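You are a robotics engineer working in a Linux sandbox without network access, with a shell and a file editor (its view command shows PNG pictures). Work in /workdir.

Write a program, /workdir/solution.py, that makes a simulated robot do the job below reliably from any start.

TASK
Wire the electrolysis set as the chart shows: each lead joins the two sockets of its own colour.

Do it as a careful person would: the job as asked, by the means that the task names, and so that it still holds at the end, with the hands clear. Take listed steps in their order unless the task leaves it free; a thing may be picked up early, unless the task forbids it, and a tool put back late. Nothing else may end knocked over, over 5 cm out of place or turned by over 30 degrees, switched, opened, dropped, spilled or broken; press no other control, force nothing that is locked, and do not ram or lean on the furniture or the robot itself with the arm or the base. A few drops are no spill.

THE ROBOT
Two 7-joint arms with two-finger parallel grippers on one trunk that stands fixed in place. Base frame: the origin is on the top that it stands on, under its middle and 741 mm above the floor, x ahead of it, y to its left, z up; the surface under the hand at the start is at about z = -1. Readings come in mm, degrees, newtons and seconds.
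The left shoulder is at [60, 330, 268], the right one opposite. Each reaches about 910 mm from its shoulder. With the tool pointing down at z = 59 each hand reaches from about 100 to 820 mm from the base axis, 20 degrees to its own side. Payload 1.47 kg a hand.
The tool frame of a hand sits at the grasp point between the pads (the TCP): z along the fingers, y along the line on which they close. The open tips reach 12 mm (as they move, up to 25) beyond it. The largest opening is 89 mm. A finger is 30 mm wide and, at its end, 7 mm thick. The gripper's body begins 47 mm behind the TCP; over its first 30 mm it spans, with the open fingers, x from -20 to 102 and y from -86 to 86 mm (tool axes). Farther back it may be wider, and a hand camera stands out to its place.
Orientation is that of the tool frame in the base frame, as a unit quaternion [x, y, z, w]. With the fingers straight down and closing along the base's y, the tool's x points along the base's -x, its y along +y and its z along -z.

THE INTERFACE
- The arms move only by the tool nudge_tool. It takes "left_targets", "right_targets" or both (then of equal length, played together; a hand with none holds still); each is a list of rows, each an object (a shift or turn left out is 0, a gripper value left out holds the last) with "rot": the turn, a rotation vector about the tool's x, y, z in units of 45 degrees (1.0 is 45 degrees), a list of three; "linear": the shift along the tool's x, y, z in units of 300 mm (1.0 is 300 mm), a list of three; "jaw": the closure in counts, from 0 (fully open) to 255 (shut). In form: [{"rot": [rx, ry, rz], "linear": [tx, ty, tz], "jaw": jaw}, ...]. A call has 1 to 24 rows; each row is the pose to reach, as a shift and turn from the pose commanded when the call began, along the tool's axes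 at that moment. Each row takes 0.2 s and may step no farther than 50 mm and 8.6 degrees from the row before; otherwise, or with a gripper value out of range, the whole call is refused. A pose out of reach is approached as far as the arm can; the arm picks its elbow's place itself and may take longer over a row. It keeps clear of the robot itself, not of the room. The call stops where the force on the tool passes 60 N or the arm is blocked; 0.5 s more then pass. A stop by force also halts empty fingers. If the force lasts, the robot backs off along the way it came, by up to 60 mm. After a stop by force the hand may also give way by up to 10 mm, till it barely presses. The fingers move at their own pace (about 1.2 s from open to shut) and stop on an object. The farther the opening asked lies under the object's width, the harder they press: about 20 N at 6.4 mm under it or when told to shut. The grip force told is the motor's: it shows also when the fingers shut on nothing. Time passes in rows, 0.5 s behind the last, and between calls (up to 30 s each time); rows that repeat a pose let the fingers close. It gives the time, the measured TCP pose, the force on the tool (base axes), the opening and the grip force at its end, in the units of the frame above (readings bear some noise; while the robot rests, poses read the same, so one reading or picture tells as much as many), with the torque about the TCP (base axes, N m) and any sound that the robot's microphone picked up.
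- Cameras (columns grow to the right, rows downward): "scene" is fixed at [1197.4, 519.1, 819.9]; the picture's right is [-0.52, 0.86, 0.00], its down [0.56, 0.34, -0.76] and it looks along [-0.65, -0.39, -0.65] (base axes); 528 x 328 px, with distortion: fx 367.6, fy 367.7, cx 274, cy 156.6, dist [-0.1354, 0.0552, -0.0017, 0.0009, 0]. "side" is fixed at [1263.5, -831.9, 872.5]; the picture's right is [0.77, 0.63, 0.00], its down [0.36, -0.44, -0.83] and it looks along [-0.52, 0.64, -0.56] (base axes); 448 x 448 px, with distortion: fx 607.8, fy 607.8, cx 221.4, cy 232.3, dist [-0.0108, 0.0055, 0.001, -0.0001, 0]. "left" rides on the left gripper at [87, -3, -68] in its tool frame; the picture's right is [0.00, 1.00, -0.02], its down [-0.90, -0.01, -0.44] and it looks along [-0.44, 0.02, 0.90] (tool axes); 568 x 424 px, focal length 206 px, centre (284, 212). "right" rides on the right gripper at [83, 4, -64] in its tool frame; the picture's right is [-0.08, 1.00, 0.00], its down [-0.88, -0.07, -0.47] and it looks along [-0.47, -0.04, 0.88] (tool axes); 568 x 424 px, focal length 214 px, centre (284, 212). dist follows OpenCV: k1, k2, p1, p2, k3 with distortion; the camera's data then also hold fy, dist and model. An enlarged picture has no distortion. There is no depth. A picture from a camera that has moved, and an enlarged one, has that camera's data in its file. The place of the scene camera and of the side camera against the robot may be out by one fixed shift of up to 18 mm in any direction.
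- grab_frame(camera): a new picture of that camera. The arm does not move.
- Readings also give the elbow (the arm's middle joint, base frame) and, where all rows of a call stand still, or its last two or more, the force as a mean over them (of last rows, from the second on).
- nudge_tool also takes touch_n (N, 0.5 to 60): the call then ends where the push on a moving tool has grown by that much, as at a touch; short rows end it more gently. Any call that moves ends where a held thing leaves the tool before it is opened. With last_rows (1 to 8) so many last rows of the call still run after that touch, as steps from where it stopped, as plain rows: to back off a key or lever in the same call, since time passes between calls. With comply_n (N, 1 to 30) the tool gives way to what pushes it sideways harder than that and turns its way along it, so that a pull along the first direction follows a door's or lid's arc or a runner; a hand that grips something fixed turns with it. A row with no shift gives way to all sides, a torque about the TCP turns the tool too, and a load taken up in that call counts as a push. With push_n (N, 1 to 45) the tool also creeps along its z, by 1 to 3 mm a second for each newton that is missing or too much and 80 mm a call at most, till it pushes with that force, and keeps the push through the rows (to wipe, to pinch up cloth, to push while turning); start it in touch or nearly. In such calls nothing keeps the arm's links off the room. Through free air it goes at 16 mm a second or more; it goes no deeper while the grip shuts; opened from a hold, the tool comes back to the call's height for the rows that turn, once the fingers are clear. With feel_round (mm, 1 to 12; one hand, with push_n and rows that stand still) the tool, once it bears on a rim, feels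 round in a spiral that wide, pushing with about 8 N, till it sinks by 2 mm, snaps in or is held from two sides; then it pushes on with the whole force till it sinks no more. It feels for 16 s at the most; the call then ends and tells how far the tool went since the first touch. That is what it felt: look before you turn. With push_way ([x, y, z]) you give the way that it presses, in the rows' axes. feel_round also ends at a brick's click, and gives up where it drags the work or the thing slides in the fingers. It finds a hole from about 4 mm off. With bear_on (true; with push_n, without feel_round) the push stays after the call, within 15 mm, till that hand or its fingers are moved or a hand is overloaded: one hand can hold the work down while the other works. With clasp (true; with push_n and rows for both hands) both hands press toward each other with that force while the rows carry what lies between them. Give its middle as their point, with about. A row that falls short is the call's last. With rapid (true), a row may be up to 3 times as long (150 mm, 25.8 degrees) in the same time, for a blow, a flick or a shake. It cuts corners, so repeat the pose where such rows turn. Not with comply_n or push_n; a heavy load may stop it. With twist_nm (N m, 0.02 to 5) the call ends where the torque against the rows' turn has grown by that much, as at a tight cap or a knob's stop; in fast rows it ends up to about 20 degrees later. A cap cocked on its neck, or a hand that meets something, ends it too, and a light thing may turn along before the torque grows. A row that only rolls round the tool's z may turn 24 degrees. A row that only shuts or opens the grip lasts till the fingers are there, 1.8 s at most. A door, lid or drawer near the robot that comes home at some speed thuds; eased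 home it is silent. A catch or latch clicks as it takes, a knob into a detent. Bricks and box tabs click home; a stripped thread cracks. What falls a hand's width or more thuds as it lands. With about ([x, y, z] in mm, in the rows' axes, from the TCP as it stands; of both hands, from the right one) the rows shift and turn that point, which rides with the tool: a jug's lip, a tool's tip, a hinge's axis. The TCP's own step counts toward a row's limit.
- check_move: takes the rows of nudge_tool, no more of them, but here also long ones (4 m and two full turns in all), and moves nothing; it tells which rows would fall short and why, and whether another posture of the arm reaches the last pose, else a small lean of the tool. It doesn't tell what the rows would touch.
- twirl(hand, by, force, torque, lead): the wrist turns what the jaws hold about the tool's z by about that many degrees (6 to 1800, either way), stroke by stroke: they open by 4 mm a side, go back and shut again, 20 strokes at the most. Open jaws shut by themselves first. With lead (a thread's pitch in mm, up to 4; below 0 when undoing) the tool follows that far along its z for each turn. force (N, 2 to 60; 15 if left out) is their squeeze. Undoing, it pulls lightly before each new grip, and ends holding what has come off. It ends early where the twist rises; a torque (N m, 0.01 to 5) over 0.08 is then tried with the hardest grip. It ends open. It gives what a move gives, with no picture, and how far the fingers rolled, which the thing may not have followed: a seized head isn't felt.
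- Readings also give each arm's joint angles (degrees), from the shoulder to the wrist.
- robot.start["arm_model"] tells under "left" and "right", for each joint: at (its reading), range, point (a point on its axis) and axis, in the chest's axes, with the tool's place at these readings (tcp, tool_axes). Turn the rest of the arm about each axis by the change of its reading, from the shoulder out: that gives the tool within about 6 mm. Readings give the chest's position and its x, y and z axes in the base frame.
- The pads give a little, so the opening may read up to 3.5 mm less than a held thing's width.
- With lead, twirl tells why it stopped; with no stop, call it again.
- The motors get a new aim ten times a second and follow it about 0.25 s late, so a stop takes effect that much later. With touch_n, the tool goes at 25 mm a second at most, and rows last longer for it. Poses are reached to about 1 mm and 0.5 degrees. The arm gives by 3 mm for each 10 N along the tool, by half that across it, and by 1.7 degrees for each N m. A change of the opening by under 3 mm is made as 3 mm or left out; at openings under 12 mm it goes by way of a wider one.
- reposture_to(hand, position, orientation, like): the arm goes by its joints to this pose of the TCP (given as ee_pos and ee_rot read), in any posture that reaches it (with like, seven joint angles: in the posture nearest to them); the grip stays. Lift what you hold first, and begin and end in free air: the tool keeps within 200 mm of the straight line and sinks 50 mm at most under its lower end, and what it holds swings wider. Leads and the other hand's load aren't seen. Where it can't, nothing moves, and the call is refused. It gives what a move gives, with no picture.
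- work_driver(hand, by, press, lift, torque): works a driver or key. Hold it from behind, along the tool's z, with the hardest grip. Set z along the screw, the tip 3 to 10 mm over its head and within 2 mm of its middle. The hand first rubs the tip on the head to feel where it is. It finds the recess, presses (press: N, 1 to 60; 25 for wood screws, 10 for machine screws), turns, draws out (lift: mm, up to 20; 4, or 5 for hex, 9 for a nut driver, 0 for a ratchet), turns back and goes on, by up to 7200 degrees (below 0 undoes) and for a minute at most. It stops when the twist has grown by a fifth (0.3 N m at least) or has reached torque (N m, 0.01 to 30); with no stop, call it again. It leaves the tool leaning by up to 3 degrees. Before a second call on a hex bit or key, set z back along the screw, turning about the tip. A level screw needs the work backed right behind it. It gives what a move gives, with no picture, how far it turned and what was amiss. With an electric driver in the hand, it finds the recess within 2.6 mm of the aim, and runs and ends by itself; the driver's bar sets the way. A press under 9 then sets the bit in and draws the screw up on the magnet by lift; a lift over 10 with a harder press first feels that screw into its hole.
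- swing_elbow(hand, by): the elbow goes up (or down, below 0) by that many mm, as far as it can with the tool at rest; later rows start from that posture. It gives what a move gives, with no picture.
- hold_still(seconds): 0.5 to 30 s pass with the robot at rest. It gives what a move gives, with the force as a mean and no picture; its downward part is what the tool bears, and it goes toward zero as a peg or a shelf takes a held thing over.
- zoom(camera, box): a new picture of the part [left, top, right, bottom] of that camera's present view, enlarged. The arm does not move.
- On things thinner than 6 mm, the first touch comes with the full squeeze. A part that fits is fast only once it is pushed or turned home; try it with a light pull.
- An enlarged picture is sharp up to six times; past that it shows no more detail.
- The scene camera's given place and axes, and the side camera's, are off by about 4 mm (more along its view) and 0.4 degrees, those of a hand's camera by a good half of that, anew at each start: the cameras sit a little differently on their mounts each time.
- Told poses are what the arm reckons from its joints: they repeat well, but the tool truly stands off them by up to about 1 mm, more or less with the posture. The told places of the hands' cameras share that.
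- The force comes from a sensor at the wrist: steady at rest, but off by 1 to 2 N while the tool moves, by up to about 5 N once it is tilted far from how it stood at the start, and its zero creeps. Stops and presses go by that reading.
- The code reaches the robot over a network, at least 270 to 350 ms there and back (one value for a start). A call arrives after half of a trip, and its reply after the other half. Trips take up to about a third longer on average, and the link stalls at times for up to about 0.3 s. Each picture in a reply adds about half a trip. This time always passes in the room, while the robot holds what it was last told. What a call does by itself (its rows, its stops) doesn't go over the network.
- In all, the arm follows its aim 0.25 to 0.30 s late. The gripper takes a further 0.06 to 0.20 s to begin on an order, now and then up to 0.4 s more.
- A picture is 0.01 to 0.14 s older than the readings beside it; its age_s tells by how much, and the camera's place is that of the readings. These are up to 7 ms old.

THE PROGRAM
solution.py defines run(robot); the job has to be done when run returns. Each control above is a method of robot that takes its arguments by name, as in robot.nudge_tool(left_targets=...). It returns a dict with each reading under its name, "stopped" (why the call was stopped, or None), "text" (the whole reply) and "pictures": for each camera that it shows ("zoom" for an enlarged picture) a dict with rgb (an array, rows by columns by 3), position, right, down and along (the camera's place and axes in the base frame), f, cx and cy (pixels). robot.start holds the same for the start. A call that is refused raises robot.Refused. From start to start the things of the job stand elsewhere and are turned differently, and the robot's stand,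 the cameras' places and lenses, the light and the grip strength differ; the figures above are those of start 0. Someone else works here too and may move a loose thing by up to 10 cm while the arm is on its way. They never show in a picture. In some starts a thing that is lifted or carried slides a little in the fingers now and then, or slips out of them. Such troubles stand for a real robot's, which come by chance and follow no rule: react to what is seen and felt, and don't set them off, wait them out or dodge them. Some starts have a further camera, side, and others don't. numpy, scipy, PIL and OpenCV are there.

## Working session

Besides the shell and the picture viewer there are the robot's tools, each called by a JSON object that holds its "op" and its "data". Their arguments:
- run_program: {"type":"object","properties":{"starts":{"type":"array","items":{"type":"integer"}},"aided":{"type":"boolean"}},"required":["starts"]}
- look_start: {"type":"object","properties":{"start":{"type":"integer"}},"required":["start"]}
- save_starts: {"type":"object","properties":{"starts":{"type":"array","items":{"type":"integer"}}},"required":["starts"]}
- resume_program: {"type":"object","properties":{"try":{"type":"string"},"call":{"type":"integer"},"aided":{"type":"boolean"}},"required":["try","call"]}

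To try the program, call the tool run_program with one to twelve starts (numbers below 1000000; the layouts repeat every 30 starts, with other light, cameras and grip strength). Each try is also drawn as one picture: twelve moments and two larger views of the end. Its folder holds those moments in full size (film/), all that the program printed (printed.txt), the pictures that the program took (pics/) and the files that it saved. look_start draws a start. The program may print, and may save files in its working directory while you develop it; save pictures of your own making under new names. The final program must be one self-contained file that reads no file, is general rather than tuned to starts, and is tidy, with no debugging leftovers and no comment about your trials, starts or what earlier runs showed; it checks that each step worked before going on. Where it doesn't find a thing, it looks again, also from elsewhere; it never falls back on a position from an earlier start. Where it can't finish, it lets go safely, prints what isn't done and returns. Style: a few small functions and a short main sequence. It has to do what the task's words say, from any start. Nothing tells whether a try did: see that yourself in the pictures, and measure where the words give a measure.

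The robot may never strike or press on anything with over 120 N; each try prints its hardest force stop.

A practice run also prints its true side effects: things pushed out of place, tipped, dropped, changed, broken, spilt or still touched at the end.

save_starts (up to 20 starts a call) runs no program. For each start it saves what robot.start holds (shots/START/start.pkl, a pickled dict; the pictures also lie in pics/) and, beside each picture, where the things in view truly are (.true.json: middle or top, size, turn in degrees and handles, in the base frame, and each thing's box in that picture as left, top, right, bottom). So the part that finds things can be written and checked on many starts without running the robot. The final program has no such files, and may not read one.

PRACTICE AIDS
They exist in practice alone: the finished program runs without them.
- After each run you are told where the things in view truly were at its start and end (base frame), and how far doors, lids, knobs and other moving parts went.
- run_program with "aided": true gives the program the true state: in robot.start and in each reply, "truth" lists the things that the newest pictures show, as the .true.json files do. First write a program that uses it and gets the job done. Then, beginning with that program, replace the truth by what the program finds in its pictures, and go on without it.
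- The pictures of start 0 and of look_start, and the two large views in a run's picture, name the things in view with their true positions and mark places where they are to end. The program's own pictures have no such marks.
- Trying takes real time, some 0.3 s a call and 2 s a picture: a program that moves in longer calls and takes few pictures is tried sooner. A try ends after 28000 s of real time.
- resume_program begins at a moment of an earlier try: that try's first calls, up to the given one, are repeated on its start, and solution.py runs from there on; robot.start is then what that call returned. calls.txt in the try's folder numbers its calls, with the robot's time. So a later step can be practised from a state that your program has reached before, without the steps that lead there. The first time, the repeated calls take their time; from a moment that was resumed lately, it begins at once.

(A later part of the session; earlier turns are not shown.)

```bash
cd /workdir && cat mk.sh && wc -l src/*.py && cat src/a_core.py
```

```text
cat src/[a-z]_*.py src/debug.py $1 > solution.py && python3 -m py_compile solution.py
  177 src/a_core.py
  194 src/b_vision.py
  137 src/c_bench.py
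   40 src/collect.py
  376 src/d_work.py
   31 src/debug.py
   19 src/exp1.py
   14 src/exp2.py
   21 src/exp3.py
 1009 total
import contextlib
import itertools

import cv2
import numpy as np
from scipy import ndimage
from scipy.optimize import least_squares
from scipy.spatial.transform import Rotation

UP = np.array([0.0, 0.0, 1.0])
PAD_FRONT, PAD_END = 14.2, 11.2
FINGER_END, OPEN_FINGER_END, SCREWS = 25.2, 12.6, 2.6
DISC_RADIUS, SOCKET_HEIGHT, DEVICE_DEPTH = 11.0, 43.0, 94.0
CELL = 1.25
REACH = 700.0
POSTURE = [10, -7, 0, 112, 0, 66, 10]
ENTERED = 3.5
STEPS = 8
LIMIT = 1200
PIN = {"black": 10.0, "red": 14.0, "blue": 14.0, "yellow": 30.0}
PIN_RADIUS = {"black": 2.5, "red": 1.5, "blue": 1.5, "yellow": 2.9}


class Trouble(Exception):
    """A step did not work out."""


def wrap(degrees):
    return (degrees + 180.0) % 360.0 - 180.0


def heading(degrees):
    """Level unit vector at this angle from the base's x."""
    return np.array([np.cos(np.radians(degrees)), np.sin(np.radians(degrees)), 0.0])


def apart(places, other):
    """Distance seen from above."""
    return np.linalg.norm((places - other)[..., :2], axis=-1)


def pose(place, yaw, pitch=0.0, roll=0.0):
    """Tool pose. At zero angles the fingers point down and the hand's camera is on the +x side."""
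    return np.array([*place, yaw, pitch, roll], float)


def shifted(p, by):
    return p + [*by, 0, 0, 0]


def axes(p):
    return Rotation.from_euler("ZYX", [p[3], p[4], p[5] + 180.0], degrees=True)


class Picture:
    """A hand camera's picture with its place (eye) and axes (columns: right, down, along)."""

    def __init__(self, data, cast=1.0):
        self.rgb = (np.asarray(data["rgb"]) / cast).astype(np.float32)
        self.f, self.centre = data["f"], np.array([data["cx"], data["cy"]])
        self.size = np.array(self.rgb.shape[1::-1])
        self.eye = np.array(data["position"], float)
        self.frame = np.array([data["right"], data["down"], data["along"]]).T

    def project(self, points):
        seen = (np.asarray(points) - self.eye) @ self.frame
        return self.centre + self.f * seen[..., :2] / np.maximum(seen[..., 2:], 1.0)

    def sample(self, points, image=None):
        """The image's values at a grid of points in space; NaN outside the picture."""
        at = (self.project(points) - 0.5).astype(np.float32)
        return cv2.remap(self.rgb if image is None else image, at, None, cv2.INTER_LINEAR, borderValue=[np.nan] * 3)

    def in_tool_frame(self, p):
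        inward = axes(p).inv()
        self.eye, self.frame = inward.apply(self.eye - p[:3]), inward.as_matrix() @ self.frame
        return self


class Hand:
    """One arm with its gripper and camera; aim is the pose that it was last told."""

    def __init__(self, robot, name):
        self.robot, self.name, self.snapped = robot, name, False
        self.side = 1 if name == "left" else -1
        self.shoulder = np.array([60.0, 330.0 * self.side, 268.0])
        self.aim = pose([0, 0, 0], self.side * robot.start[name + "_joint angles"][6])
        self.read(robot.start)
        self.aim = self.pose.copy()
        self.lens = robot.start["pictures"].get(name) or robot.grab_frame(camera=name)["pictures"][name]
        mount = Picture(self.lens).in_tool_frame(self.pose)
        self.eye, self.frame = mount.eye, mount.frame
        self.eye_error, self.cast = np.zeros(3), np.ones(3)

    def read(self, reply):
        self.reply = reply
        yaw, pitch, roll = Rotation.from_quat(reply[self.name + "_ee_rot"]).as_euler("ZYX", degrees=True)
        self.pose = pose(reply[self.name + "_ee_pos"], self.aim[3] + wrap(yaw - self.aim[3]), pitch, wrap(roll - 180))
        self.force = np.array(reply[self.name + "_force"], float)
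        self.width, self.joints = reply[self.name + "_grip_width"], reply[self.name + "_joint angles"]
        self.snapped |= "snap" in reply["text"].partition("heard")[2]

    def path(self, stations, step):
        """Poses, one for each row, on straight lines through the stations."""
        poses, last = [], self.aim
        for station in stations:
            way = station - last
            count = int(np.ceil(max(1, np.linalg.norm(way[:3]) / step, np.linalg.norm(way[3:]) / 8)))
            poses += [last + way * k / count for k in range(1, count + 1)]
            last = station
        return poses

    def rows(self, poses, width):
        inward = axes(self.aim).inv()
        jaw = {} if width is None else {"jaw": int(round(255 * (1 - width / 89.0)))}
        return [{"linear": (inward.apply(p[:3] - self.aim[:3]) / 300).tolist(),
                 "rot": ((inward * axes(p)).as_rotvec(degrees=True) / 45).tolist(), **jaw} for p in poses]

    def arrive(self, reply, aim):
        self.aim = aim.copy()
        self.read(reply)
        if reply["stopped"] or f"{self.name} hand out of reach" in reply["text"]:
            self.aim = self.pose.copy()

    def move(self, *stations, **options):
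        return travel({self: stations}, **options)

    def go(self, *stations, **options):
        """A move through free air, which has to get to its end."""
        self.move(*stations, **options)
        if np.abs(self.pose - stations[-1]).max() > 12:
            raise Trouble(f"the {self.name} hand did not get to its place")
        self.aim = (self.aim + self.pose) / 2

    def grip(self, width):
        self.move(self.aim, self.aim, width=width)

    def straighten(self):
        """Undoes the twist that the upper arm gathers from move to move; the tool stays in its place."""
        if abs(self.joints[2]) > 14:
            goal = {"position": self.aim[:3].tolist(), "orientation": axes(self.aim).as_quat().tolist()}
            with contextlib.suppress(self.robot.Refused):
                self.arrive(self.robot.reposture_to(hand=self.name, like=POSTURE, **goal), self.aim)

    def look(self, at, times):
        """An enlarged picture of the part of the view round a point."""
        turn, view = axes(self.pose), Picture(self.lens)
        view.eye, view.frame = self.pose[:3] + turn.apply(self.eye), turn.as_matrix() @ self.frame
        half = view.size / times / 2
        middle = np.clip(view.project(at), half, view.size - half)
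        box = [int(round(v)) for v in (*(middle - half), *(middle + half))]
        view = Picture(self.robot.zoom(camera=self.name, box=box)["pictures"]["zoom"], self.cast)
        view.eye += turn.apply(self.eye_error)
        return view

    def reaches(self, places):
        return apart(places, self.shoulder) < REACH

    def within(self, p, reach):
        """The pose, drawn toward the shoulder if it lies farther from it than this."""
        outward = (p[:3] - self.shoulder) * [1, 1, 0]
        return shifted(p, outward * min(0, reach / np.linalg.norm(outward) - 1))


def travel(routes, step=45.0, width=None, **options):
    """Takes each hand through its stations, all at the same time; False if that was stopped."""
    paths = {hand: hand.path(stations, step) for hand, stations in routes.items()}
    length = max(map(len, paths.values()), default=0)
    for first in range(0, length, 20):
        parts = {hand: (path + path[-1:] * (length - len(path)))[first:first + 20] for hand, path in paths.items()}
        rows = {hand.name + "_targets": hand.rows(part, width) for hand, part in parts.items()}
        reply = next(iter(routes)).robot.nudge_tool(**rows, **options)
        for hand, part in parts.items():
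            hand.arrive(reply, part[-1])
        if reply["stopped"]:
            return False
    return True
```

```bash
cd /workdir && cat src/b_vision.py
```

```text
def grid(origin, across, along, us, vs):
    """Points origin + u * across + v * along, one row for each u."""
    return origin + np.multiply.outer(us, across)[:, None] + np.multiply.outer(vs, along)[None]


def steepest(profiles, places):
    """Where each profile (a row) rises most steeply, and how steep it is there."""
    slope = ndimage.gaussian_filter1d(np.nan_to_num(np.gradient(profiles, axis=-1)), 3, axis=-1)
    return places[slope.argmax(-1)], slope.max(-1)


def meeting_point(starts, ways):
    across = [np.eye(3) - np.outer(w, w) / (w @ w) for w in ways]
    return np.linalg.solve(sum(across), sum(a @ s for a, s in zip(across, starts)))


def eye_from_pads(view, width):
    """The camera's true place in the tool frame, from where it sees the far corners of the open pads."""
    corners, ways = [], []
    span, edge = np.arange(-14, 14, 0.1), np.arange(3, 16, 0.5)
    ahead = heading(180)
    for y in (-width / 2, width / 2):
        seen = corner = np.array([-PAD_FRONT, y, PAD_END])
        for inset in (8, 0):
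            for out, other in ((UP, ahead), (ahead, UP)):
                light = view.sample(grid(seen, -other, out, edge + inset, span)).mean(-1)
                seen = seen + np.median(steepest(light, span)[0]) * out
        corners.append(corner)
        ways.append(seen - view.eye)
    return meeting_point(corners, ways)


def tint(rgb, colour):
    """How strongly each pixel shows this colour: about 0 for greys, over 0.3 on a lead or socket."""
    r, g, b = np.moveaxis(rgb, -1, 0)
    lead = {"red": r - g - np.abs(g - b), "yellow": np.minimum(r, g) - b, "blue": b - np.maximum(r, g)}[colour]
    return np.nan_to_num(lead / (rgb.max(-1) + 15))


def peaks(score, window, least):
    """Indices of the local maxima, the highest first."""
    found = np.argwhere((score == ndimage.maximum_filter(score, window)) & (score > least))
    return sorted(map(tuple, found), key=lambda at: -score[at])


def spokes(yaw, count):
    """Unit vectors round a circle on an upright face that looks along yaw."""
    turn = np.linspace(0, 2 * np.pi, count, endpoint=False)[:, None]
    return np.cos(turn) * heading(yaw + 90) + np.sin(turn) * UP


def disc_image(view, colour):
    """High on a socket's disc, and lower on its light rim."""
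    return -np.log(view.rgb.mean(-1) + 20) if colour == "black" else tint(view.rgb, colour)


def spot_sockets(view, colour, near, yaw, depth, width):
    """(score, place) of each upright disc of this colour, in a level area round near; the best first."""
    points = grid(near, heading(yaw), heading(yaw + 90), np.arange(-depth, depth), np.arange(-width, width))
    image, drops = disc_image(view, colour), []
    for way in spokes(yaw, 16):
        values = [view.sample(points + radius * way, image) for radius in (6.5, 8.5, 11.5, 12.3, 13.1, 14)]
        drops.append(np.nan_to_num(np.min(values[:2], 0) - np.min(values[2:], 0)))
    score = ndimage.gaussian_filter(np.sort(drops, 0)[1:8].mean(0), 0.7)
    found = []
    for at in peaks(score, 21, 0.05):
        disc = np.nanmedian(view.sample(points[at] + 7.5 * spokes(yaw, 16)[None])[0], 0)
        if colour == max(PIN, key=lambda c: 0.15 if c == "black" else tint(disc, c)):
            found.append((score[at], points[at]))
    return found


def fit_socket(views, places, yaw):
    """A socket's centre, the way that it faces and its radius, from its rim in two pictures."""
    radii, eyes, rays = np.arange(8.5, 15, 0.05), [], []
    for view, place in zip(views, places):
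        ways = spokes(yaw, 72)
        light = view.sample(place + ways[:, None] * radii[:, None], view.rgb.min(-1))
        rays += list(place + ways * steepest(light, radii)[0][:, None] - view.eye)
        eyes += [view.eye] * len(ways)
    eyes, rays = np.array(eyes), np.array(rays)

    def misses(guess):
        normal = heading(guess[3])
        hits = eyes + rays * ((guess[:3] - eyes) @ normal / (rays @ normal))[:, None]
        return np.linalg.norm(hits - guess[:3], axis=1) - guess[4]

    fit = least_squares(misses, [*np.mean(places, 0), yaw, 11.5], loss="cauchy", f_scale=0.15)
    return fit.x[:3], fit.x[3], fit.x[4], np.median(np.abs(fit.fun))


def lead_map(rgb, colour, ground):
    """From 0 to 1: how much each pixel looks like this lead; black is what is much darker than the ground."""
    if colour != "black":
        return np.clip((tint(rgb, colour) - 0.08) / 0.17, 0, 1)
    light, smooth = np.nan_to_num(rgb.max(-1)), ndimage.gaussian_filter(np.nan_to_num(rgb), (1, 1, 0))
    grey = np.all([tint(smooth, other) < 0.17 for other in ("red", "yellow", "blue")], 0) & (light > 0)
    return np.clip((np.log((ground + 10) / (light + 10)) - 0.3) / 0.3, 0, 1) * grey


def ground_light(rgb, cell):
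    """The brightness of a map of the table without the thin dark things on it."""
    return ndimage.grey_closing(ndimage.gaussian_filter(np.nan_to_num(rgb.max(-1)), 1 / cell), int(36 / cell))


def match(image, cell, shape, direction):
    """How well a shape fits at each cell of an image.

    A shape is a list of bands along the direction: (weight, from, to, least and most distance from the axis)."""
    ticks = np.arange(-round(44 / cell), round(44 / cell) + 1, dtype=np.float32) * cell
    offsets = grid(0, heading(0), heading(90), ticks, ticks)
    ahead, aside = offsets @ heading(direction), np.abs(offsets @ heading(direction + 90))
    pattern = 0
    for weight, back, front, inner, outer in shape:
        depth = np.minimum(np.minimum(ahead - back, front - ahead), np.minimum(aside - inner, outer - aside))
        inside = np.clip(depth / cell + 0.5, 0, 1)
        pattern = pattern + inside * (weight / inside.sum())
    return cv2.filter2D(image.astype(np.float32), -1, pattern, borderType=cv2.BORDER_CONSTANT)


def spot_plugs(lead, points, cell, allowed):
    """(score, middle of the body, direction of the pin) of each plug in a lead's map; the best first."""
    shape = [(0.3, -13, 13, -1, 3), (0.55, -13, 13, 3, 7), (0.15, -30, -13, -1, 2.3),
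             (-0.4, -13, 13, 7.5, 11), (-0.4, 13.5, 19, -1, 8), (-0.3, -26, -14, 5, 9)]
    directions = np.arange(-180, 180, 8 * cell)
    scores = np.array([match(lead, cell, shape, direction) for direction in directions])
    best, which = scores.max(0), scores.argmax(0)
    return [(best[at], points[at], directions[which[at]]) for at in peaks(best, int(19 / cell), 0.5) if allowed[at]]


def patch(middle, depth, width, cell):
    """A level grid of points round a middle."""
    return grid(middle, heading(0), heading(90), np.arange(-depth, depth, cell), np.arange(-width, width, cell))


def finger_shift(view, width):
    """How far the two screws on the nearer finger appear off their true place, seen from the side (tool frame)."""
    middle, ticks = np.array([0, np.sign(view.eye[1]) * (width / 2 + 8), SCREWS]), np.arange(-22, 22.1, 0.2)
    offsets = grid(0, heading(0), UP, ticks, ticks)
    light, near = np.nan_to_num(view.sample(middle + offsets).mean(-1)), np.linalg.norm(offsets, axis=-1) < 9
    dark = np.clip(1 - light / (np.median(light[near]) + 0.1), 0, 1)
    distance = np.hypot(offsets[..., 0], np.abs(offsets[..., 2]) - 6.1)
    heads, plate = distance < 2.4, (distance > 3) & (distance < 5)
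    score = cv2.filter2D(dark, -1, heads / heads.sum() - plate / plate.sum())
    return offsets[near][score[near].argmax()]


def fit_held_plug(views, colour):
    """How well a held plug fits, its shoulder, its pitch and how much of its pin has a cable lying on it.

    The views are from the side, in the tool frame. What lies behind the plug differs from one to the next,
    so the palest of them shows the plug alone."""
    cell, radius, pitches = 0.25, PIN_RADIUS[colour], np.arange(-24, 25)
    points = grid(0, heading(0), UP, np.arange(-64, 34, cell), np.arange(-4, 44, cell))
    images = np.nan_to_num([view.sample(points) for view in views])
    rgb = np.take_along_axis(images, images.min(-1, keepdims=True).argmax(0)[None], 0)[0]
    finger = (np.abs(points[..., 0]) < 16.5) & (points[..., 2] < FINGER_END + 2)
    leads = {c: np.where(finger, 0.3, lead_map(rgb, c, 5.5 * np.median(rgb[finger]))) for c in PIN}
    slope = np.abs(ndimage.gaussian_filter(np.log(rgb + 20), (1, 1, 0), (0, 1, 0))).max(-1) / cell
    body = [(1.5, 0.3, 2, -1, 6), (-1, -2, -0.3, -1, 6), (0.7, 0.3, 3, 5, 6.3), (-0.7, 0.3, 3, 6.7, 8),
            (0.4, 38, 41, -1, 1.7), (-0.4, 38, 41, 2.5, 4)]
    pin = [(2, 3 - PIN[colour], -0.7, radius - 0.2, radius + 0.2)]
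    scores = np.array([match(leads[colour], cell, body, p) + match(slope / (slope + 0.3), cell, pin, p) for p in pitches])
    scores *= (np.abs(points[..., 0] + 24) < 8.5) & (np.abs(points[..., 2] - 18) < 11)
    best, *at = np.unravel_index(scores.argmax(), scores.shape)
    shoulder, pitch = points[tuple(at)], pitches[best]
    behind, below = ((points - shoulder) @ heading(pitch + turn)[[0, 2, 1]] for turn in (0, 90))
    on_pin = (behind > 2 - PIN[colour]) & (behind < -1) & (np.abs(below + radius + 1.8) < 1.2)
    DB['rgb'] = rgb
    return scores.max(), shoulder, pitch, np.sum(np.max(list(leads.values()), 0)[on_pin] > 0.7) * cell ** 2 / 2.4


def hole_offset(view, place, yaw):
    """How far the thin bright ring round a socket's hole lies off this place, and how clear it is."""
    ticks = np.arange(-10, 10.01, 0.1)
    points = grid(place, UP, heading(yaw + 90), ticks, ticks)
    light = np.log(np.nan_to_num(view.sample(points)).min(-1) + 20)
    thin = np.minimum(ndimage.white_tophat(ndimage.gaussian_filter(light, 1), 13), 0.25)
    distance = np.linalg.norm(points - place, axis=-1)
    rings = [np.abs(distance - radius) < 0.2 for radius in np.arange(2.3, 4.8, 0.15)]
    score = np.max([cv2.filter2D(thin, -1, ring / ring.sum()) for ring in rings], 0) * (distance < 5)
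    return points.reshape(-1, 3)[score.argmax()] - place, score.max()


def inner_distance(mask):
    """How far each cell of a map lies inside the mask."""
    return ndimage.distance_transform_edt(np.pad(mask, 1))[1:-1, 1:-1] * CELL


def hull(mask):
    corners = cv2.convexHull(cv2.findNonZero(mask.astype(np.uint8)))
    return cv2.fillConvexPoly(np.zeros(mask.shape, np.uint8), corners, 1) > 0
```

```bash
cd /workdir && cat src/c_bench.py src/debug.py
```

```text
class Socket:
    def __init__(self, colour, place, yaw):
        self.colour, self.place, self.yaw = colour, place, yaw
        self.radius, self.wired, self.home = DISC_RADIUS, False, False

    def at(self, out=0.0, left=0.0, up=0.0):
        return self.place + out * heading(self.yaw) + left * heading(self.yaw + 90) + up * UP


def best_two(rated):
    chosen = []
    for score, place in sorted(rated, key=lambda item: -item[0]):
        if score > 0.1 and all(apart(place, other) > 50 for other in chosen):
            chosen.append(place)
    if len(chosen) < 2:
        raise Trouble("not all sockets were found")
    return chosen[:2]


class Bench:
    """The two hands and what they know of the table."""

    def __init__(self, robot):
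        self.hands = [Hand(robot, "left"), Hand(robot, "right")]
        self.table, self.sockets = -5.0, []

    def other(self, hand):
        return self.hands[hand is self.hands[0]]

    def withdraw(self, hands, shift=(0, 0)):
        """Lifts the hands and takes them to where they overlook the table."""
        goals = {h: [pose([535 + shift[0], 260 * h.side - 30 + shift[1], 310], 0, -8)] for h in hands}
        travel({h: [h.within(shifted(h.aim, (190 - h.aim[2]) * UP), REACH - 25)] for h in hands if h.aim[2] < 180})
        if travel(goals, width=89):
            for hand in hands:
                hand.straighten()

    def make_room(self, hand, place):
        """Takes the idle hand out of the way of this one."""
        idle = self.other(hand)
        lack = 290 - (idle.aim[1] - place[1]) * idle.side
        if lack > 0:
            idle.move(shifted(idle.aim, [0, (lack + 20) * idle.side, 0]))

    def survey(self, shift=(0, 0)):
        """Maps the table from above with both hands' cameras."""
        self.withdraw(self.hands, shift)
        if min(hand.pose[2] for hand in self.hands) < 290:
            raise Trouble("a hand did not get to where it overlooks the table")
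        self.points = patch(np.array([590, -20, self.table + 7]), 230, 640, CELL)
        self.views, maps = [], []
        for hand in self.hands:
            self.views.append(hand.look(hand.pose[:3] + [165, 0, -310], 1.3))
            seen = self.views[-1].sample(self.points)
            cast = np.nanmedian(seen / (seen.mean(-1, keepdims=True) + 0.1), (0, 1))
            hand.cast = hand.cast * cast
            maps.append(seen / cast / np.nanmedian(seen) * 160)
        left = np.isnan(maps[1]) | (np.isfinite(maps[0]) & (self.points[..., 1:2] > shift[1] - 30))
        self.map = np.nan_to_num(np.where(left, *maps))
        smooth = cv2.medianBlur(self.map.astype(np.float32), 3)
        bare = (smooth.min(-1) > 85) & (smooth.min(-1) > 0.85 * smooth.max(-1))
        self.room = inner_distance(bare)
        self.inside = inner_distance(hull(self.room > 15)) + 15 * hull(self.room > 15)

    def clearance(self, places, ends=38):
        """How far places lie outside the row of devices, seen from above."""
        first, last = self.sockets[0].place, self.sockets[-1].place
        along = (last - first) / np.linalg.norm(last - first)
        beyond = np.abs((places - (first + last) / 2) @ along) - apart(last, first) / 2 - ends
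        return np.maximum((places - first) @ np.cross(along, UP), beyond)

    def free_spot(self, hands, near, room, allowed=True):
        """A bare place on the table that these hands reach."""
        merit = np.minimum(self.room, room) - 0.1 * apart(self.points, near) + 200 * allowed
        merit += sum(1000 * hand.reaches(self.points + [25, 0, 0]) for hand in hands)
        return np.array([*self.points.reshape(-1, 3)[merit.argmax(), :2], self.table])

    def calibrate(self):
        """Finds each camera's true place from the pads, and the table's height by touch."""
        for hand in self.hands:
            spot, yaw = self.free_spot([hand], np.array([600, 0, 0]), 100), 70 * hand.side
            self.make_room(hand, spot)
            hand.go(pose(spot + 170 * UP, yaw), pose(spot + 35 * UP, yaw), width=89)
            view = hand.look(hand.pose[:3] - 12 * UP, 2).in_tool_frame(hand.pose)
            error = eye_from_pads(view, hand.width) - view.eye
            if np.linalg.norm(error) < 15:
                hand.eye_error = hand.eye_error + error
            if not hand.move(pose(spot - 10 * UP, yaw), step=3, touch_n=3):
                self.table = hand.pose[2] - OPEN_FINGER_END
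            log('calibrated', error, self.table)
            self.withdraw([hand])

    def find_sockets(self, x):
        """The two sockets of each colour, seen from this far ahead. They lie in one row."""
        seen = {colour: [] for colour in PIN}
        for ys in ((280, -90), (90, -280)):
            travel({hand: [pose([x, y, self.table + 200], 0, 12)] for hand, y in zip(self.hands, ys)})
            for hand, y in zip(self.hands, ys):
                near = np.array([465, y, self.table + SOCKET_HEIGHT])
                view = hand.look(near, 2)
                for colour in PIN:
                    seen[colour] += spot_sockets(view, colour, near, 0, 130, 190)
        row = np.array(best_two(seen["yellow"]) + best_two(seen["blue"]))
        line, self.sockets = np.polyfit(row[:, 1], row[:, 0], 1), []
        for colour in PIN:
            rated = [(score - 0.005 * abs(p[0] - np.polyval(line, p[1])), p) for score, p in seen[colour]]
            self.sockets += [Socket(colour, p, -np.degrees(np.arctan(line[0]))) for p in best_two(rated)]
        self.sockets.sort(key=lambda socket: socket.place[1])
        log('sockets', *[f'{s.colour[:3]}{s.place[:2].round()}' for s in self.sockets])

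    def measure(self, hand, socket):
        """Measures a socket closely from two sides."""
        views, places = [], []
        self.make_room(hand, socket.place)
        way_in = [pose(socket.at(70, 50 * hand.side, 130), socket.yaw, 15)]
        for left in (50 * hand.side, -50 * hand.side):
            hand.go(*way_in, pose(socket.at(60, left, 50), socket.yaw, 18), width=0)
            way_in = []
            views.append(hand.look(socket.place, 3.5))
            found = spot_sockets(views[-1], socket.colour, socket.place, socket.yaw, 30, 30)
            if not found or found[0][0] < 0.12:
                self.seek(hand, socket)
                raise Trouble(f"a {socket.colour} socket was not in its place")
            places.append(found[0][1])
        socket.place, socket.yaw, socket.radius, miss = fit_socket(views, places, socket.yaw)
        log('socket', socket.place, socket.yaw, socket.radius, miss, found[0][0])

    def seek(self, hand, socket):
        """Looks from farther off for a socket that has moved."""
        hand.move(pose(socket.at(110, 0, 160), socket.yaw, 12))
        others = np.array([s.place for s in self.sockets if s is not socket])
        found = spot_sockets(hand.look(socket.place, 1.8), socket.colour, socket.place, socket.yaw, 110, 110)
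        rated = [(score - 0.001 * apart(p, socket.place), p) for score, p in found if apart(others, p).min() > 30]
        if rated:
            socket.place = max(rated, key=lambda item: item[0])[1]

import pickle, builtins
np.set_printoptions(precision=1, suppress=True, linewidth=200)
DB = dict(views=[], truth=[], t=0)
def log(*a):
    with open('log.txt', 'a') as f: builtins.print('%5.0f' % DB['t'], *[round(float(v), 2) if isinstance(v, (float, np.floating)) else v for v in a], file=f)
_look, _arrive = Hand.look, Hand.arrive
def look(self, at, times):
    import sys
    v = _look(self, at, times); tag = sys._getframe(1).f_code.co_name
    d = dict(tag=tag, hand=self.name, f=v.f, cx=v.centre[0], cy=v.centre[1], eye=v.eye.copy(), frame=v.frame.copy(), at=np.array(at), pose=self.pose.copy(), width=self.width, cast=self.cast, t=DB['t'],
             poses={h.name: h.pose.copy() for h in DB['hands']}, truth=DB['truth'], png=cv2.imencode('.png', (v.rgb * self.cast).round().astype(np.uint8))[1])
    with open('views.pkl', 'ab') as f: pickle.dump(d, f)
    DB['n'] = DB.get('n', -1) + 1
    log('view', DB['n'], tag, self.name)
    return v
def arrive(self, reply, aim):
    _arrive(self, reply, aim); DB['t'] = reply['time_s']; DB['truth'] = reply.get('truth', DB['truth'])
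    text = reply['text']; st = reply['stopped'] or ''
    if 'heard' in text and 'snap' not in text: log('  >>', text[text.index('heard'):][:40])
    if st and ('changed' not in st or self.pose[2] > 52 and 1 < self.width < 20 and self.pose[0] > 520): log('  >>', self.name, self.pose.round(), st[:110])
    if f"{self.name} hand out of reach" in text: log('  >>', self.pose.round(), 'aim', aim.round(), text[text.index(f"{self.name} hand out of reach"):][:130].split('\n')[0])
_init = Hand.__init__
def init(self, *a):
    _init(self, *a); DB.setdefault('hands', []).append(self)
Hand.look, Hand.arrive, Hand.__init__ = look, arrive, init
_read = Hand.read
def read(self, reply):
    _read(self, reply); self.q, self.el = np.array(reply[self.name + '_joint angles']), np.array(reply[self.name + '_elbow'])
    with open('joints.txt', 'a') as f: builtins.print(self.side, reply['time_s'], *self.pose.round(1), *self.q, *self.el, *self.force, self.width, file=f)
Hand.read = read
```

```bash
cd /workdir && cat src/d_work.py
```

```text
class Plug:
    """A plug on the table: clutter is what lies in the fingers' way, curl the side that its cable bends to."""

    def __init__(self, bench, lead, score, place, direction):
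        self.score, self.place, self.direction = score, place, direction
        ahead, aside = ((bench.points - place) @ heading(direction + turn) for turn in (0, -90))
        fingers = (np.abs(ahead + 8) < 17) & (np.abs(np.abs(aside) - 15) < 4.5)
        self.clutter = np.mean(bench.room[fingers] == 0) + max(0, 0.75 - score)
        cable = (lead > 0.5) & (apart(bench.points, place) < 220) & (bench.inside > 0)
        self.curl = np.arctan2(aside[cable].sum(), np.abs(ahead[cable].sum()))


def loose_lead(bench, colour):
    """The map of a lead outside the row of devices, and its plugs there."""
    lead = lead_map(bench.map, colour, ground_light(bench.map, CELL))
    clearance = bench.clearance(bench.points, 85 if colour == "black" else 38)
    on_table = ndimage.distance_transform_edt(bench.inside == 0) * CELL < 25
    found = spot_plugs(lead * (clearance > 0), bench.points, CELL, on_table & (clearance > 6))
    wired = [socket.at(12) for socket in bench.sockets if socket.wired]
    found = [plug for plug in found if all(apart(plug[1], place) > 25 for place in wired)]
    return lead * (clearance > 0), [Plug(bench, lead * (clearance > 0), *plug) for plug in found[:3]]


def wrist_yaw(hand, place, yaw):
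    """The nearest yaw that the wrist can take at this place."""
    middle = np.degrees(np.arctan2(*(place - hand.shoulder)[1::-1])) + 8 * (hand.side - 1)
    return middle + np.clip(wrap(yaw - middle), -160, 160)


def hover(bench, hand, place, yaw, width):
    bench.make_room(hand, place)
    above = pose([*place[:2], bench.table + 125], wrist_yaw(hand, place, yaw))
    hand.go(shifted(hand.aim, max(0, above[2] - hand.aim[2]) * UP), shifted(above, 35 * UP), above, width=width)


def pinch(bench, hand, place, yaw):
    """Lowers the fingers till they touch, and shuts them just above that."""
    grasp = pose([*place[:2], bench.table + FINGER_END], wrist_yaw(hand, place, yaw))
    hand.go(shifted(grasp, 60 * UP), shifted(grasp, 20 * UP))
    hand.move(shifted(grasp, -6 * UP), step=2.5, touch_n=3)
    gap = hand.pose[2] - grasp[2]
    grasp[2] = hand.pose[2] + 1
    hand.move(grasp, grasp, grasp, grasp, grasp, width=0)
    log('pinch', hand.name, hand.pose, 'gap', gap, 'width', hand.width)


def let_go(hand, width):
    hand.grip(width)
    hand.move(shifted(hand.aim, 30 * UP), step=10)


def look_down(hand, colour, place):
    """A close map of a lead round a place on the table, with its points."""
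    points = patch(place, 70, 70, 0.5)
    rgb = hand.look(place, 3).sample(points)
    return lead_map(rgb, colour, ground_light(rgb, 0.5)), points


def pick(bench, hand, colour, plug):
    """Takes a plug by its body, the pin pointing away from the hand's camera."""
    hover(bench, hand, plug.place, plug.direction + 180, 22)
    lead, points = look_down(hand, colour, plug.place)
    found = spot_plugs(lead, points, 0.5, apart(points, plug.place) < 15)
    if not found:
        raise Trouble(f"the {colour} plug was not in its place")
    log('fine', *found[0])
    _, place, direction = found[0]
    pinch(bench, hand, place - 10.5 * heading(direction), direction + 180)
    if hand.width > 15.5:
        hand.grip(22)
        hand.move(shifted(hand.aim, 3.5 * UP))
        hand.grip(0)
    if not 11.5 < hand.width < 15.5:
        let_go(hand, 34)
        raise Trouble(f"the {colour} plug could not be gripped")


def pinned(bench, lead, plugs):
    """Whether both ends of a lead run up to the board, so that its bend may lie under it."""
    clearance = bench.clearance(bench.points)
    parts = ndimage.label(ndimage.binary_dilation((lead > 0.5) & (clearance > 42), iterations=4))[0]
    ends = {parts.flat[apart(bench.points, plug.place).argmin()] for plug in plugs[:2]} - {0}
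    return len(ends) == 2 and all(clearance[parts == end].min() < 42 for end in ends)


def work_free(hand, direction):
    """Pulls a lead out from under the board in short steps, till it is slack."""
    hand.move(shifted(hand.aim, 18 * UP))
    rest = hand.force
    for step in range(13):
        goal = hand.within(shifted(hand.aim, 25 * heading(0.7 * direction)), REACH)
        hand.move(goal, goal, step=5)
        pull = np.linalg.norm(hand.force - rest)
        log('NOTE', round(pull))
        if step and pull < 2.5 or pull > 26:
            break
    if pull > 2.5 or hand.width < 11.5:
        hand.move(shifted(hand.aim, -20 * heading(direction) - 16 * UP), step=5)
        let_go(hand, 89)
        raise Trouble("a lead did not come out from under the board")


def carry(bench, hand, goal, **options):
    bench.make_room(hand, goal)
    hand.go(shifted(hand.aim, max(0, bench.table + 65 - hand.aim[2]) * UP), goal, step=22, **options)
    if hand.width < 1:
        raise Trouble("a lead slipped out of the fingers")


def lay_down(bench, hand, spot, yaw, **options):
    """Sets down what the hand holds, at this spot or as far toward it as it gets."""
    try:
        carry(bench, hand, pose(spot + 70 * UP, yaw), **options)
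    finally:
        hand.move(pose([*hand.aim[:2], bench.table + FINGER_END + 3], hand.aim[3]), step=5, touch_n=4)
        let_go(hand, 89 if bench.clearance(hand.aim[:3]) > 80 else 34)


def side_views(hand, viewer):
    """Pictures of the held plug at three heights, in its hand's tool frame."""
    views = []
    for lift in (0, 12, 12):
        if lift:
            hand.move(shifted(hand.aim, lift * (UP + 0.4 * heading(hand.aim[3]))))
        views.append(viewer.look(hand.pose[:3] + axes(hand.pose).apply([-15, 0, 15]), 6).in_tool_frame(hand.pose))
        views[-1].eye -= finger_shift(views[-1], hand.width)
    return views


def inspect(hand, viewer, colour):
    """The held plug's tip in the tool frame and its pitch. A cable that hangs on the pin is tipped off."""
    rest, aside = hand.aim.copy(), np.array([0, viewer.side, 0])
    spot = rest[:3] + 190 * heading(rest[3] + 90 * viewer.side) + 10 * UP
    while not viewer.reaches(spot + 45 * aside) and apart(spot, rest[:3]) < 400:
        spot += 10 * heading(rest[3] + 90 * viewer.side)
    station = pose(spot, rest[3] + 90 * viewer.side, 20)
    viewer.go(shifted(station, 50 * aside + 90 * UP), station, width=70)
    score, shoulder, pitch, covered = fit_held_plug(side_views(hand, viewer), colour)
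    if covered > 1.5 and score > 2.4:
        log('NOTE covered', covered)
        hand.go(pose(hand.aim[:3] + 15 * heading(rest[3]), rest[3], -55), rest)
        score, shoulder, pitch, covered = fit_held_plug(side_views(hand, viewer), colour)
    log('held', covered, score, shoulder, pitch)
    if not (score > 2.4 and -30 < shoulder[0] < -17.8 and shoulder[2] < 26 and -14 <= pitch <= 6):
        raise Trouble(f"the {colour} plug sat badly in the fingers")
    return shoulder - PIN[colour] * heading(pitch)[[0, 2, 1]], max(-pitch, -3)


def back_up(bench, hand, socket):
    """Sets the shut fingers against the back of the socket's device, so that it cannot slide."""
    on_unit, out = 2 <= bench.sockets.index(socket) <= 5, heading(socket.yaw)
    depth = DEVICE_DEPTH * socket.radius / DISC_RADIUS
    station = pose(socket.at(-depth - 21, -6 * hand.side, 14 if on_unit else 5), socket.yaw - 90 * hand.side, -35)
    station[:3] -= axes(station).apply([0, 0, FINGER_END])
    turning = pose(socket.at(20, 250 * hand.side, 190), station[3] + 30 * hand.side)
    hand.go(shifted(hand.aim, [0, 50 * hand.side, 90]), turning, shifted(station, 140 * UP + 25 * out),
            shifted(station, 35 * UP), width=0)
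    if not hand.move(station, step=5, touch_n=4):
        log('landed', (hand.pose - station)[2])
        if hand.pose[2] > station[2] + 10:
            raise Trouble("there was no room behind a device")
    if hand.move(shifted(hand.aim, 16 * out), step=1, touch_n=1.8):
        raise Trouble("a device was not in its place")
    log('backed', (hand.pose - station)[:3] @ out, (hand.pose - station)[2], hand.force)


def line_up(hand, socket, tip, pitch, offset):
    """Brings the pin before the hole; gives the pose in which its tip is at the hole's mouth."""
    mouth, out = pose(socket.at(0, *offset), socket.yaw, pitch), heading(socket.yaw)
    mouth[:3] -= axes(mouth).apply(tip)
    hand.go(shifted(mouth, 12 * out), step=15)
    if hand.width < 11.5:
        raise Trouble("a lead slipped out of the fingers")
    error, clarity = hole_offset(hand.look(socket.at(15), 3), socket.place, socket.yaw)
    log('hole', error, clarity)
    if clarity > 0.17:
        mouth[:3] += error
    hand.move(hand.aim + 0.8 * (shifted(mouth, out) - hand.pose), step=5)
    return mouth


def push(hand, holder, socket, mouth):
    """Pushes in short steps till the plug snaps in or will not go on; gives the depth that it got to.

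    The arms give under load, so the holder's aim is advanced to keep it in its place."""
    out, stand, rest = heading(socket.yaw), holder.pose.copy(), hand.force
    for _ in range(40):
        force, off, given = hand.force - rest, mouth - hand.pose, stand - holder.pose
        depth = (off - given)[:3] @ out
        log('push', force @ out, depth, off[:3] @ heading(socket.yaw + 90), off[2], force, holder.force, given[0], hand.width, hand.snapped)
        if hand.snapped or force @ out > (44 if depth > ENTERED else 12) or depth > PIN[socket.colour] + 1.5:
            break
        aside = 0.6 * off[:3] if force @ out < 1 else 0.15 * force
        goal = shifted(hand.aim, np.clip(aside - aside @ out * out, -1, 1) - (4 if depth > ENTERED else 2.5) * out)
        goal[3:] += 0.7 * off[3:]
        counter = {holder: [holder.aim + 0.85 * given]} if force @ out < 26 else {}
        if not travel({hand: [goal, goal], **counter}, step=2.2):
            break
        holder.read(hand.reply)
    back = (stand - holder.pose)[:3] @ out * out
    travel({h: [shifted(h.pose, back)] for h in (hand, holder)}, step=6)
    log('eased', hand.force - rest, (mouth - hand.pose)[:3] @ heading(socket.yaw + 90), (mouth - hand.pose)[2], holder.force)
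    return depth


def enter(hand, holder, socket, tip, pitch):
    """Gets the pin into the hole, trying round the aim if it meets the rim."""
    for offset in ((0, 0), (0, 1.5), (0, -1.5), (1.3, 0), (-1.3, 0)):
        mouth = line_up(hand, socket, tip, pitch, offset)
        if push(hand, holder, socket, mouth) > ENTERED or hand.snapped:
            return mouth
        if not hand.move(shifted(hand.aim, 7 * heading(socket.yaw)), step=1.5, touch_n=2.5):
            return shifted(hand.pose, 2 * ENTERED * heading(socket.yaw))
    raise Trouble(f"the {socket.colour} plug did not find its hole")


def press_home(hand, holder, socket, mouth):
    """Pushes from behind on a plug that slides in the fingers before it is home."""
    out = heading(socket.yaw)
    hand.grip(20)
    hand.move(shifted(hand.aim, ((mouth - hand.pose)[:3] @ out + 27 - PIN[socket.colour]) * out), step=8)
    hand.grip(0)
    log('NOTE boot', hand.width)
    if hand.width > 5:
        push(hand, holder, socket, shifted(hand.pose, (PIN[socket.colour] - 7) * out))


def plug_in(bench, hand, socket):
    holder = bench.other(hand)
    waiting = pose(socket.at(100, 0, 45), socket.yaw, 10)
    carry(bench, hand, waiting)
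    try:
        tip, pitch = inspect(hand, holder, socket.colour)
        back_up(bench, holder, socket)
        hand.snapped = False
        mouth = enter(hand, holder, socket, tip, pitch)
        if not hand.snapped:
            press_home(hand, holder, socket, mouth)
        socket.wired, socket.home = hand.snapped or hand.width > 5, hand.snapped
        let_go(hand, 22)
    finally:
        travel({hand: [waiting], holder: [shifted(holder.aim, -5 * heading(socket.yaw))]}, step=25)
        if not socket.wired:
            bench.withdraw([holder])


def slack(bench, colour):
    """The places on the table to which a lead's loose end can be taken."""
    allowed = bench.clearance(bench.points) > 95
    for socket in bench.sockets:
        if socket.colour == colour and socket.wired:
            allowed &= apart(bench.points, socket.place) < 270
    return allowed


def cable_grasp(bench, lead, plugs, anchors):
    """A free stretch of a lead's cable near its loose plug: its place and its direction."""
    cable = (ndimage.gaussian_filter(lead, 1) > 0.55) & (bench.clearance(bench.points) > 60) & (bench.inside > 0)
    parts = ndimage.label(cable, np.ones((3, 3)))[0]
    sizes = np.bincount(parts.ravel(), cable.ravel())
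    cable &= (sizes[parts] > 0.3 * sizes.max()) & np.any([hand.reaches(bench.points) for hand in bench.hands], 0)
    for plug in plugs:
        cable &= apart(bench.points, plug.place) > 42
    if not cable.any():
        raise Trouble("a lead was not found")
    others = (bench.room == 0) & (ndimage.maximum_filter(lead, 5) < 0.5)
    merit = -ndimage.uniform_filter(800.0 * (bench.room == 0) + 2000 * others, int(44 / CELL))
    merit -= apart(bench.points, plugs[0].place) if plugs else bench.inside
    merit += sum(np.minimum(apart(bench.points, anchor), 130) * 3 for anchor in anchors)
    place = bench.points[cable][merit[cable].argmax()]
    near = bench.points[cable & (apart(bench.points, place) < 18)]
    way = np.linalg.svd(near - near.mean(0))[2][0]
    return place, np.degrees(np.arctan(way[1] / (way[0] + 1e-9)))


def draw_out(bench, colour, lead, plugs):
    """Draws a lead into the open by its cable, where no plug of it can be taken."""
    anchors = [socket.place for socket in bench.sockets if socket.colour == colour and socket.wired]
    place, yaw = cable_grasp(bench, lead, plugs, anchors)
    hand = min(bench.hands, key=lambda h: (not h.reaches(place), apart(np.mean([place, *anchors], 0), h.shoulder)))
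    allowed = slack(bench, colour) & (apart(bench.points, place) > 80)
    for anchor in anchors:
        allowed &= apart(bench.points, anchor) < max(apart(place, anchor), 170)
    log('DRAW', colour, hand.name, place, yaw)
    hover(bench, hand, place, yaw, 30)
    close, points = look_down(hand, colour, place)
    place = points.reshape(-1, 3)[np.argmax(ndimage.gaussian_filter(close, 3) - apart(points, place) / 35)]
    pinch(bench, hand, place, yaw)
    if hand.width < 1:
        let_go(hand, 34)
        raise Trouble(f"the {colour} cable could not be gripped")
    lay_down(bench, hand, bench.free_spot([hand], place, 75, allowed), hand.aim[3], touch_n=3)


def choose(bench, plugs, sockets):
    """The best (plug, hand, socket, whether that hand can also push it in), or None."""
    options = []
    for plug, hand, socket in itertools.product(plugs, bench.hands, sockets):
        if hand.reaches(plug.place - [10, 0, 0]) and bench.clearance(plug.place) > 50:
            own_side = (bench.sockets.index(socket) - 3.5) * hand.side
            direct = own_side > -2 and hand.reaches(socket.at(140, -15 * hand.side))
            cost = 3 * (not direct) + 5 * plug.clutter + apart(plug.place, socket.place) / 500
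            cost -= (plug.place[1] + socket.place[1]) * hand.side / 1000
            if len(sockets) == 2:
                trails = 1 if plug.place[1] - socket.place[1] > 100 else -1
                cost -= np.clip(8 * trails * plug.curl, -1, 1)
            options.append((cost, (plug, hand, socket, direct)))
    return min(options, key=lambda option: option[0])[1] if options else None


def advance(bench, colour, sockets, missed):
    """One step of work on a lead: a plug goes into a socket, or to where the right hand for that reaches it."""
    lead, plugs = loose_lead(bench, colour)
    for p in plugs: log('plug', colour, p.score, p.place, p.direction, 'clutter', p.clutter, 'curl', p.curl)
    caught = len(sockets) == 2 and pinned(bench, lead, plugs)
    if caught:
        plugs = [max(plugs[:2], key=lambda plug: plug.place[0])]
    choice = choose(bench, [p for p in plugs if all(apart(p.place, place) > 12 for place in missed)], sockets)
    if choice is None:
        missed.clear()
        return draw_out(bench, colour, lead, plugs)
    plug, hand, socket, direct = choice
    log('PLAN', colour, hand.name, bench.sockets.index(socket), plug.place, direct)
    if direct:
        bench.measure(hand, socket)
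    missed.append(plug.place)
    pick(bench, hand, colour, plug)
    missed.clear()
    try:
        if caught:
            work_free(hand, plug.direction)
        if direct:
            plug_in(bench, hand, socket)
    finally:
        if 2 < hand.width < 17:
            hands = [hand] if direct else bench.hands
            lay_down(bench, hand, bench.free_spot(hands, socket.at(130), 40, slack(bench, colour)), socket.yaw)


def wire(bench, colour):
    missed, shifts = [], itertools.cycle([(0, 70), (-30, -70), (0, 0)])
    shift = (0, 0)
    for _ in range(STEPS):
        sockets = [socket for socket in bench.sockets if socket.colour == colour and not socket.wired]
        if not sockets or DB['t'] > LIMIT:
            return
        try:
            bench.survey(shift)
            advance(bench, colour, sockets, missed)
            shift = (0, 0)
        except Trouble as trouble:
            log('TROUBLE', trouble)
            shift = next(shifts)


def plugged(bench, socket):
    """From 0 to 1: how much of a plug the survey's pictures show in this socket."""
    points, seen = patch(socket.at(16), 7, 3, 0.5), []
    for view in bench.views:
        seen.append(lead_map(view.sample(points), socket.colour, np.median(view.rgb)).mean())
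    return max(seen)


def run(robot):
    bench = Bench(robot)
    travel({hand: [pose([480, 300 * hand.side, 300], hand.aim[3])] for hand in bench.hands})
    bench.survey()
    bench.calibrate()
    bench.find_sockets(590)
    for colour in PIN:
        wire(bench, colour)
    bench.survey()
    log('NOTE plugged', *[round(float(plugged(bench, s)), 1) for s in bench.sockets])
    print(''.join('012'[int(s.wired) + s.home] for s in bench.sockets))
```

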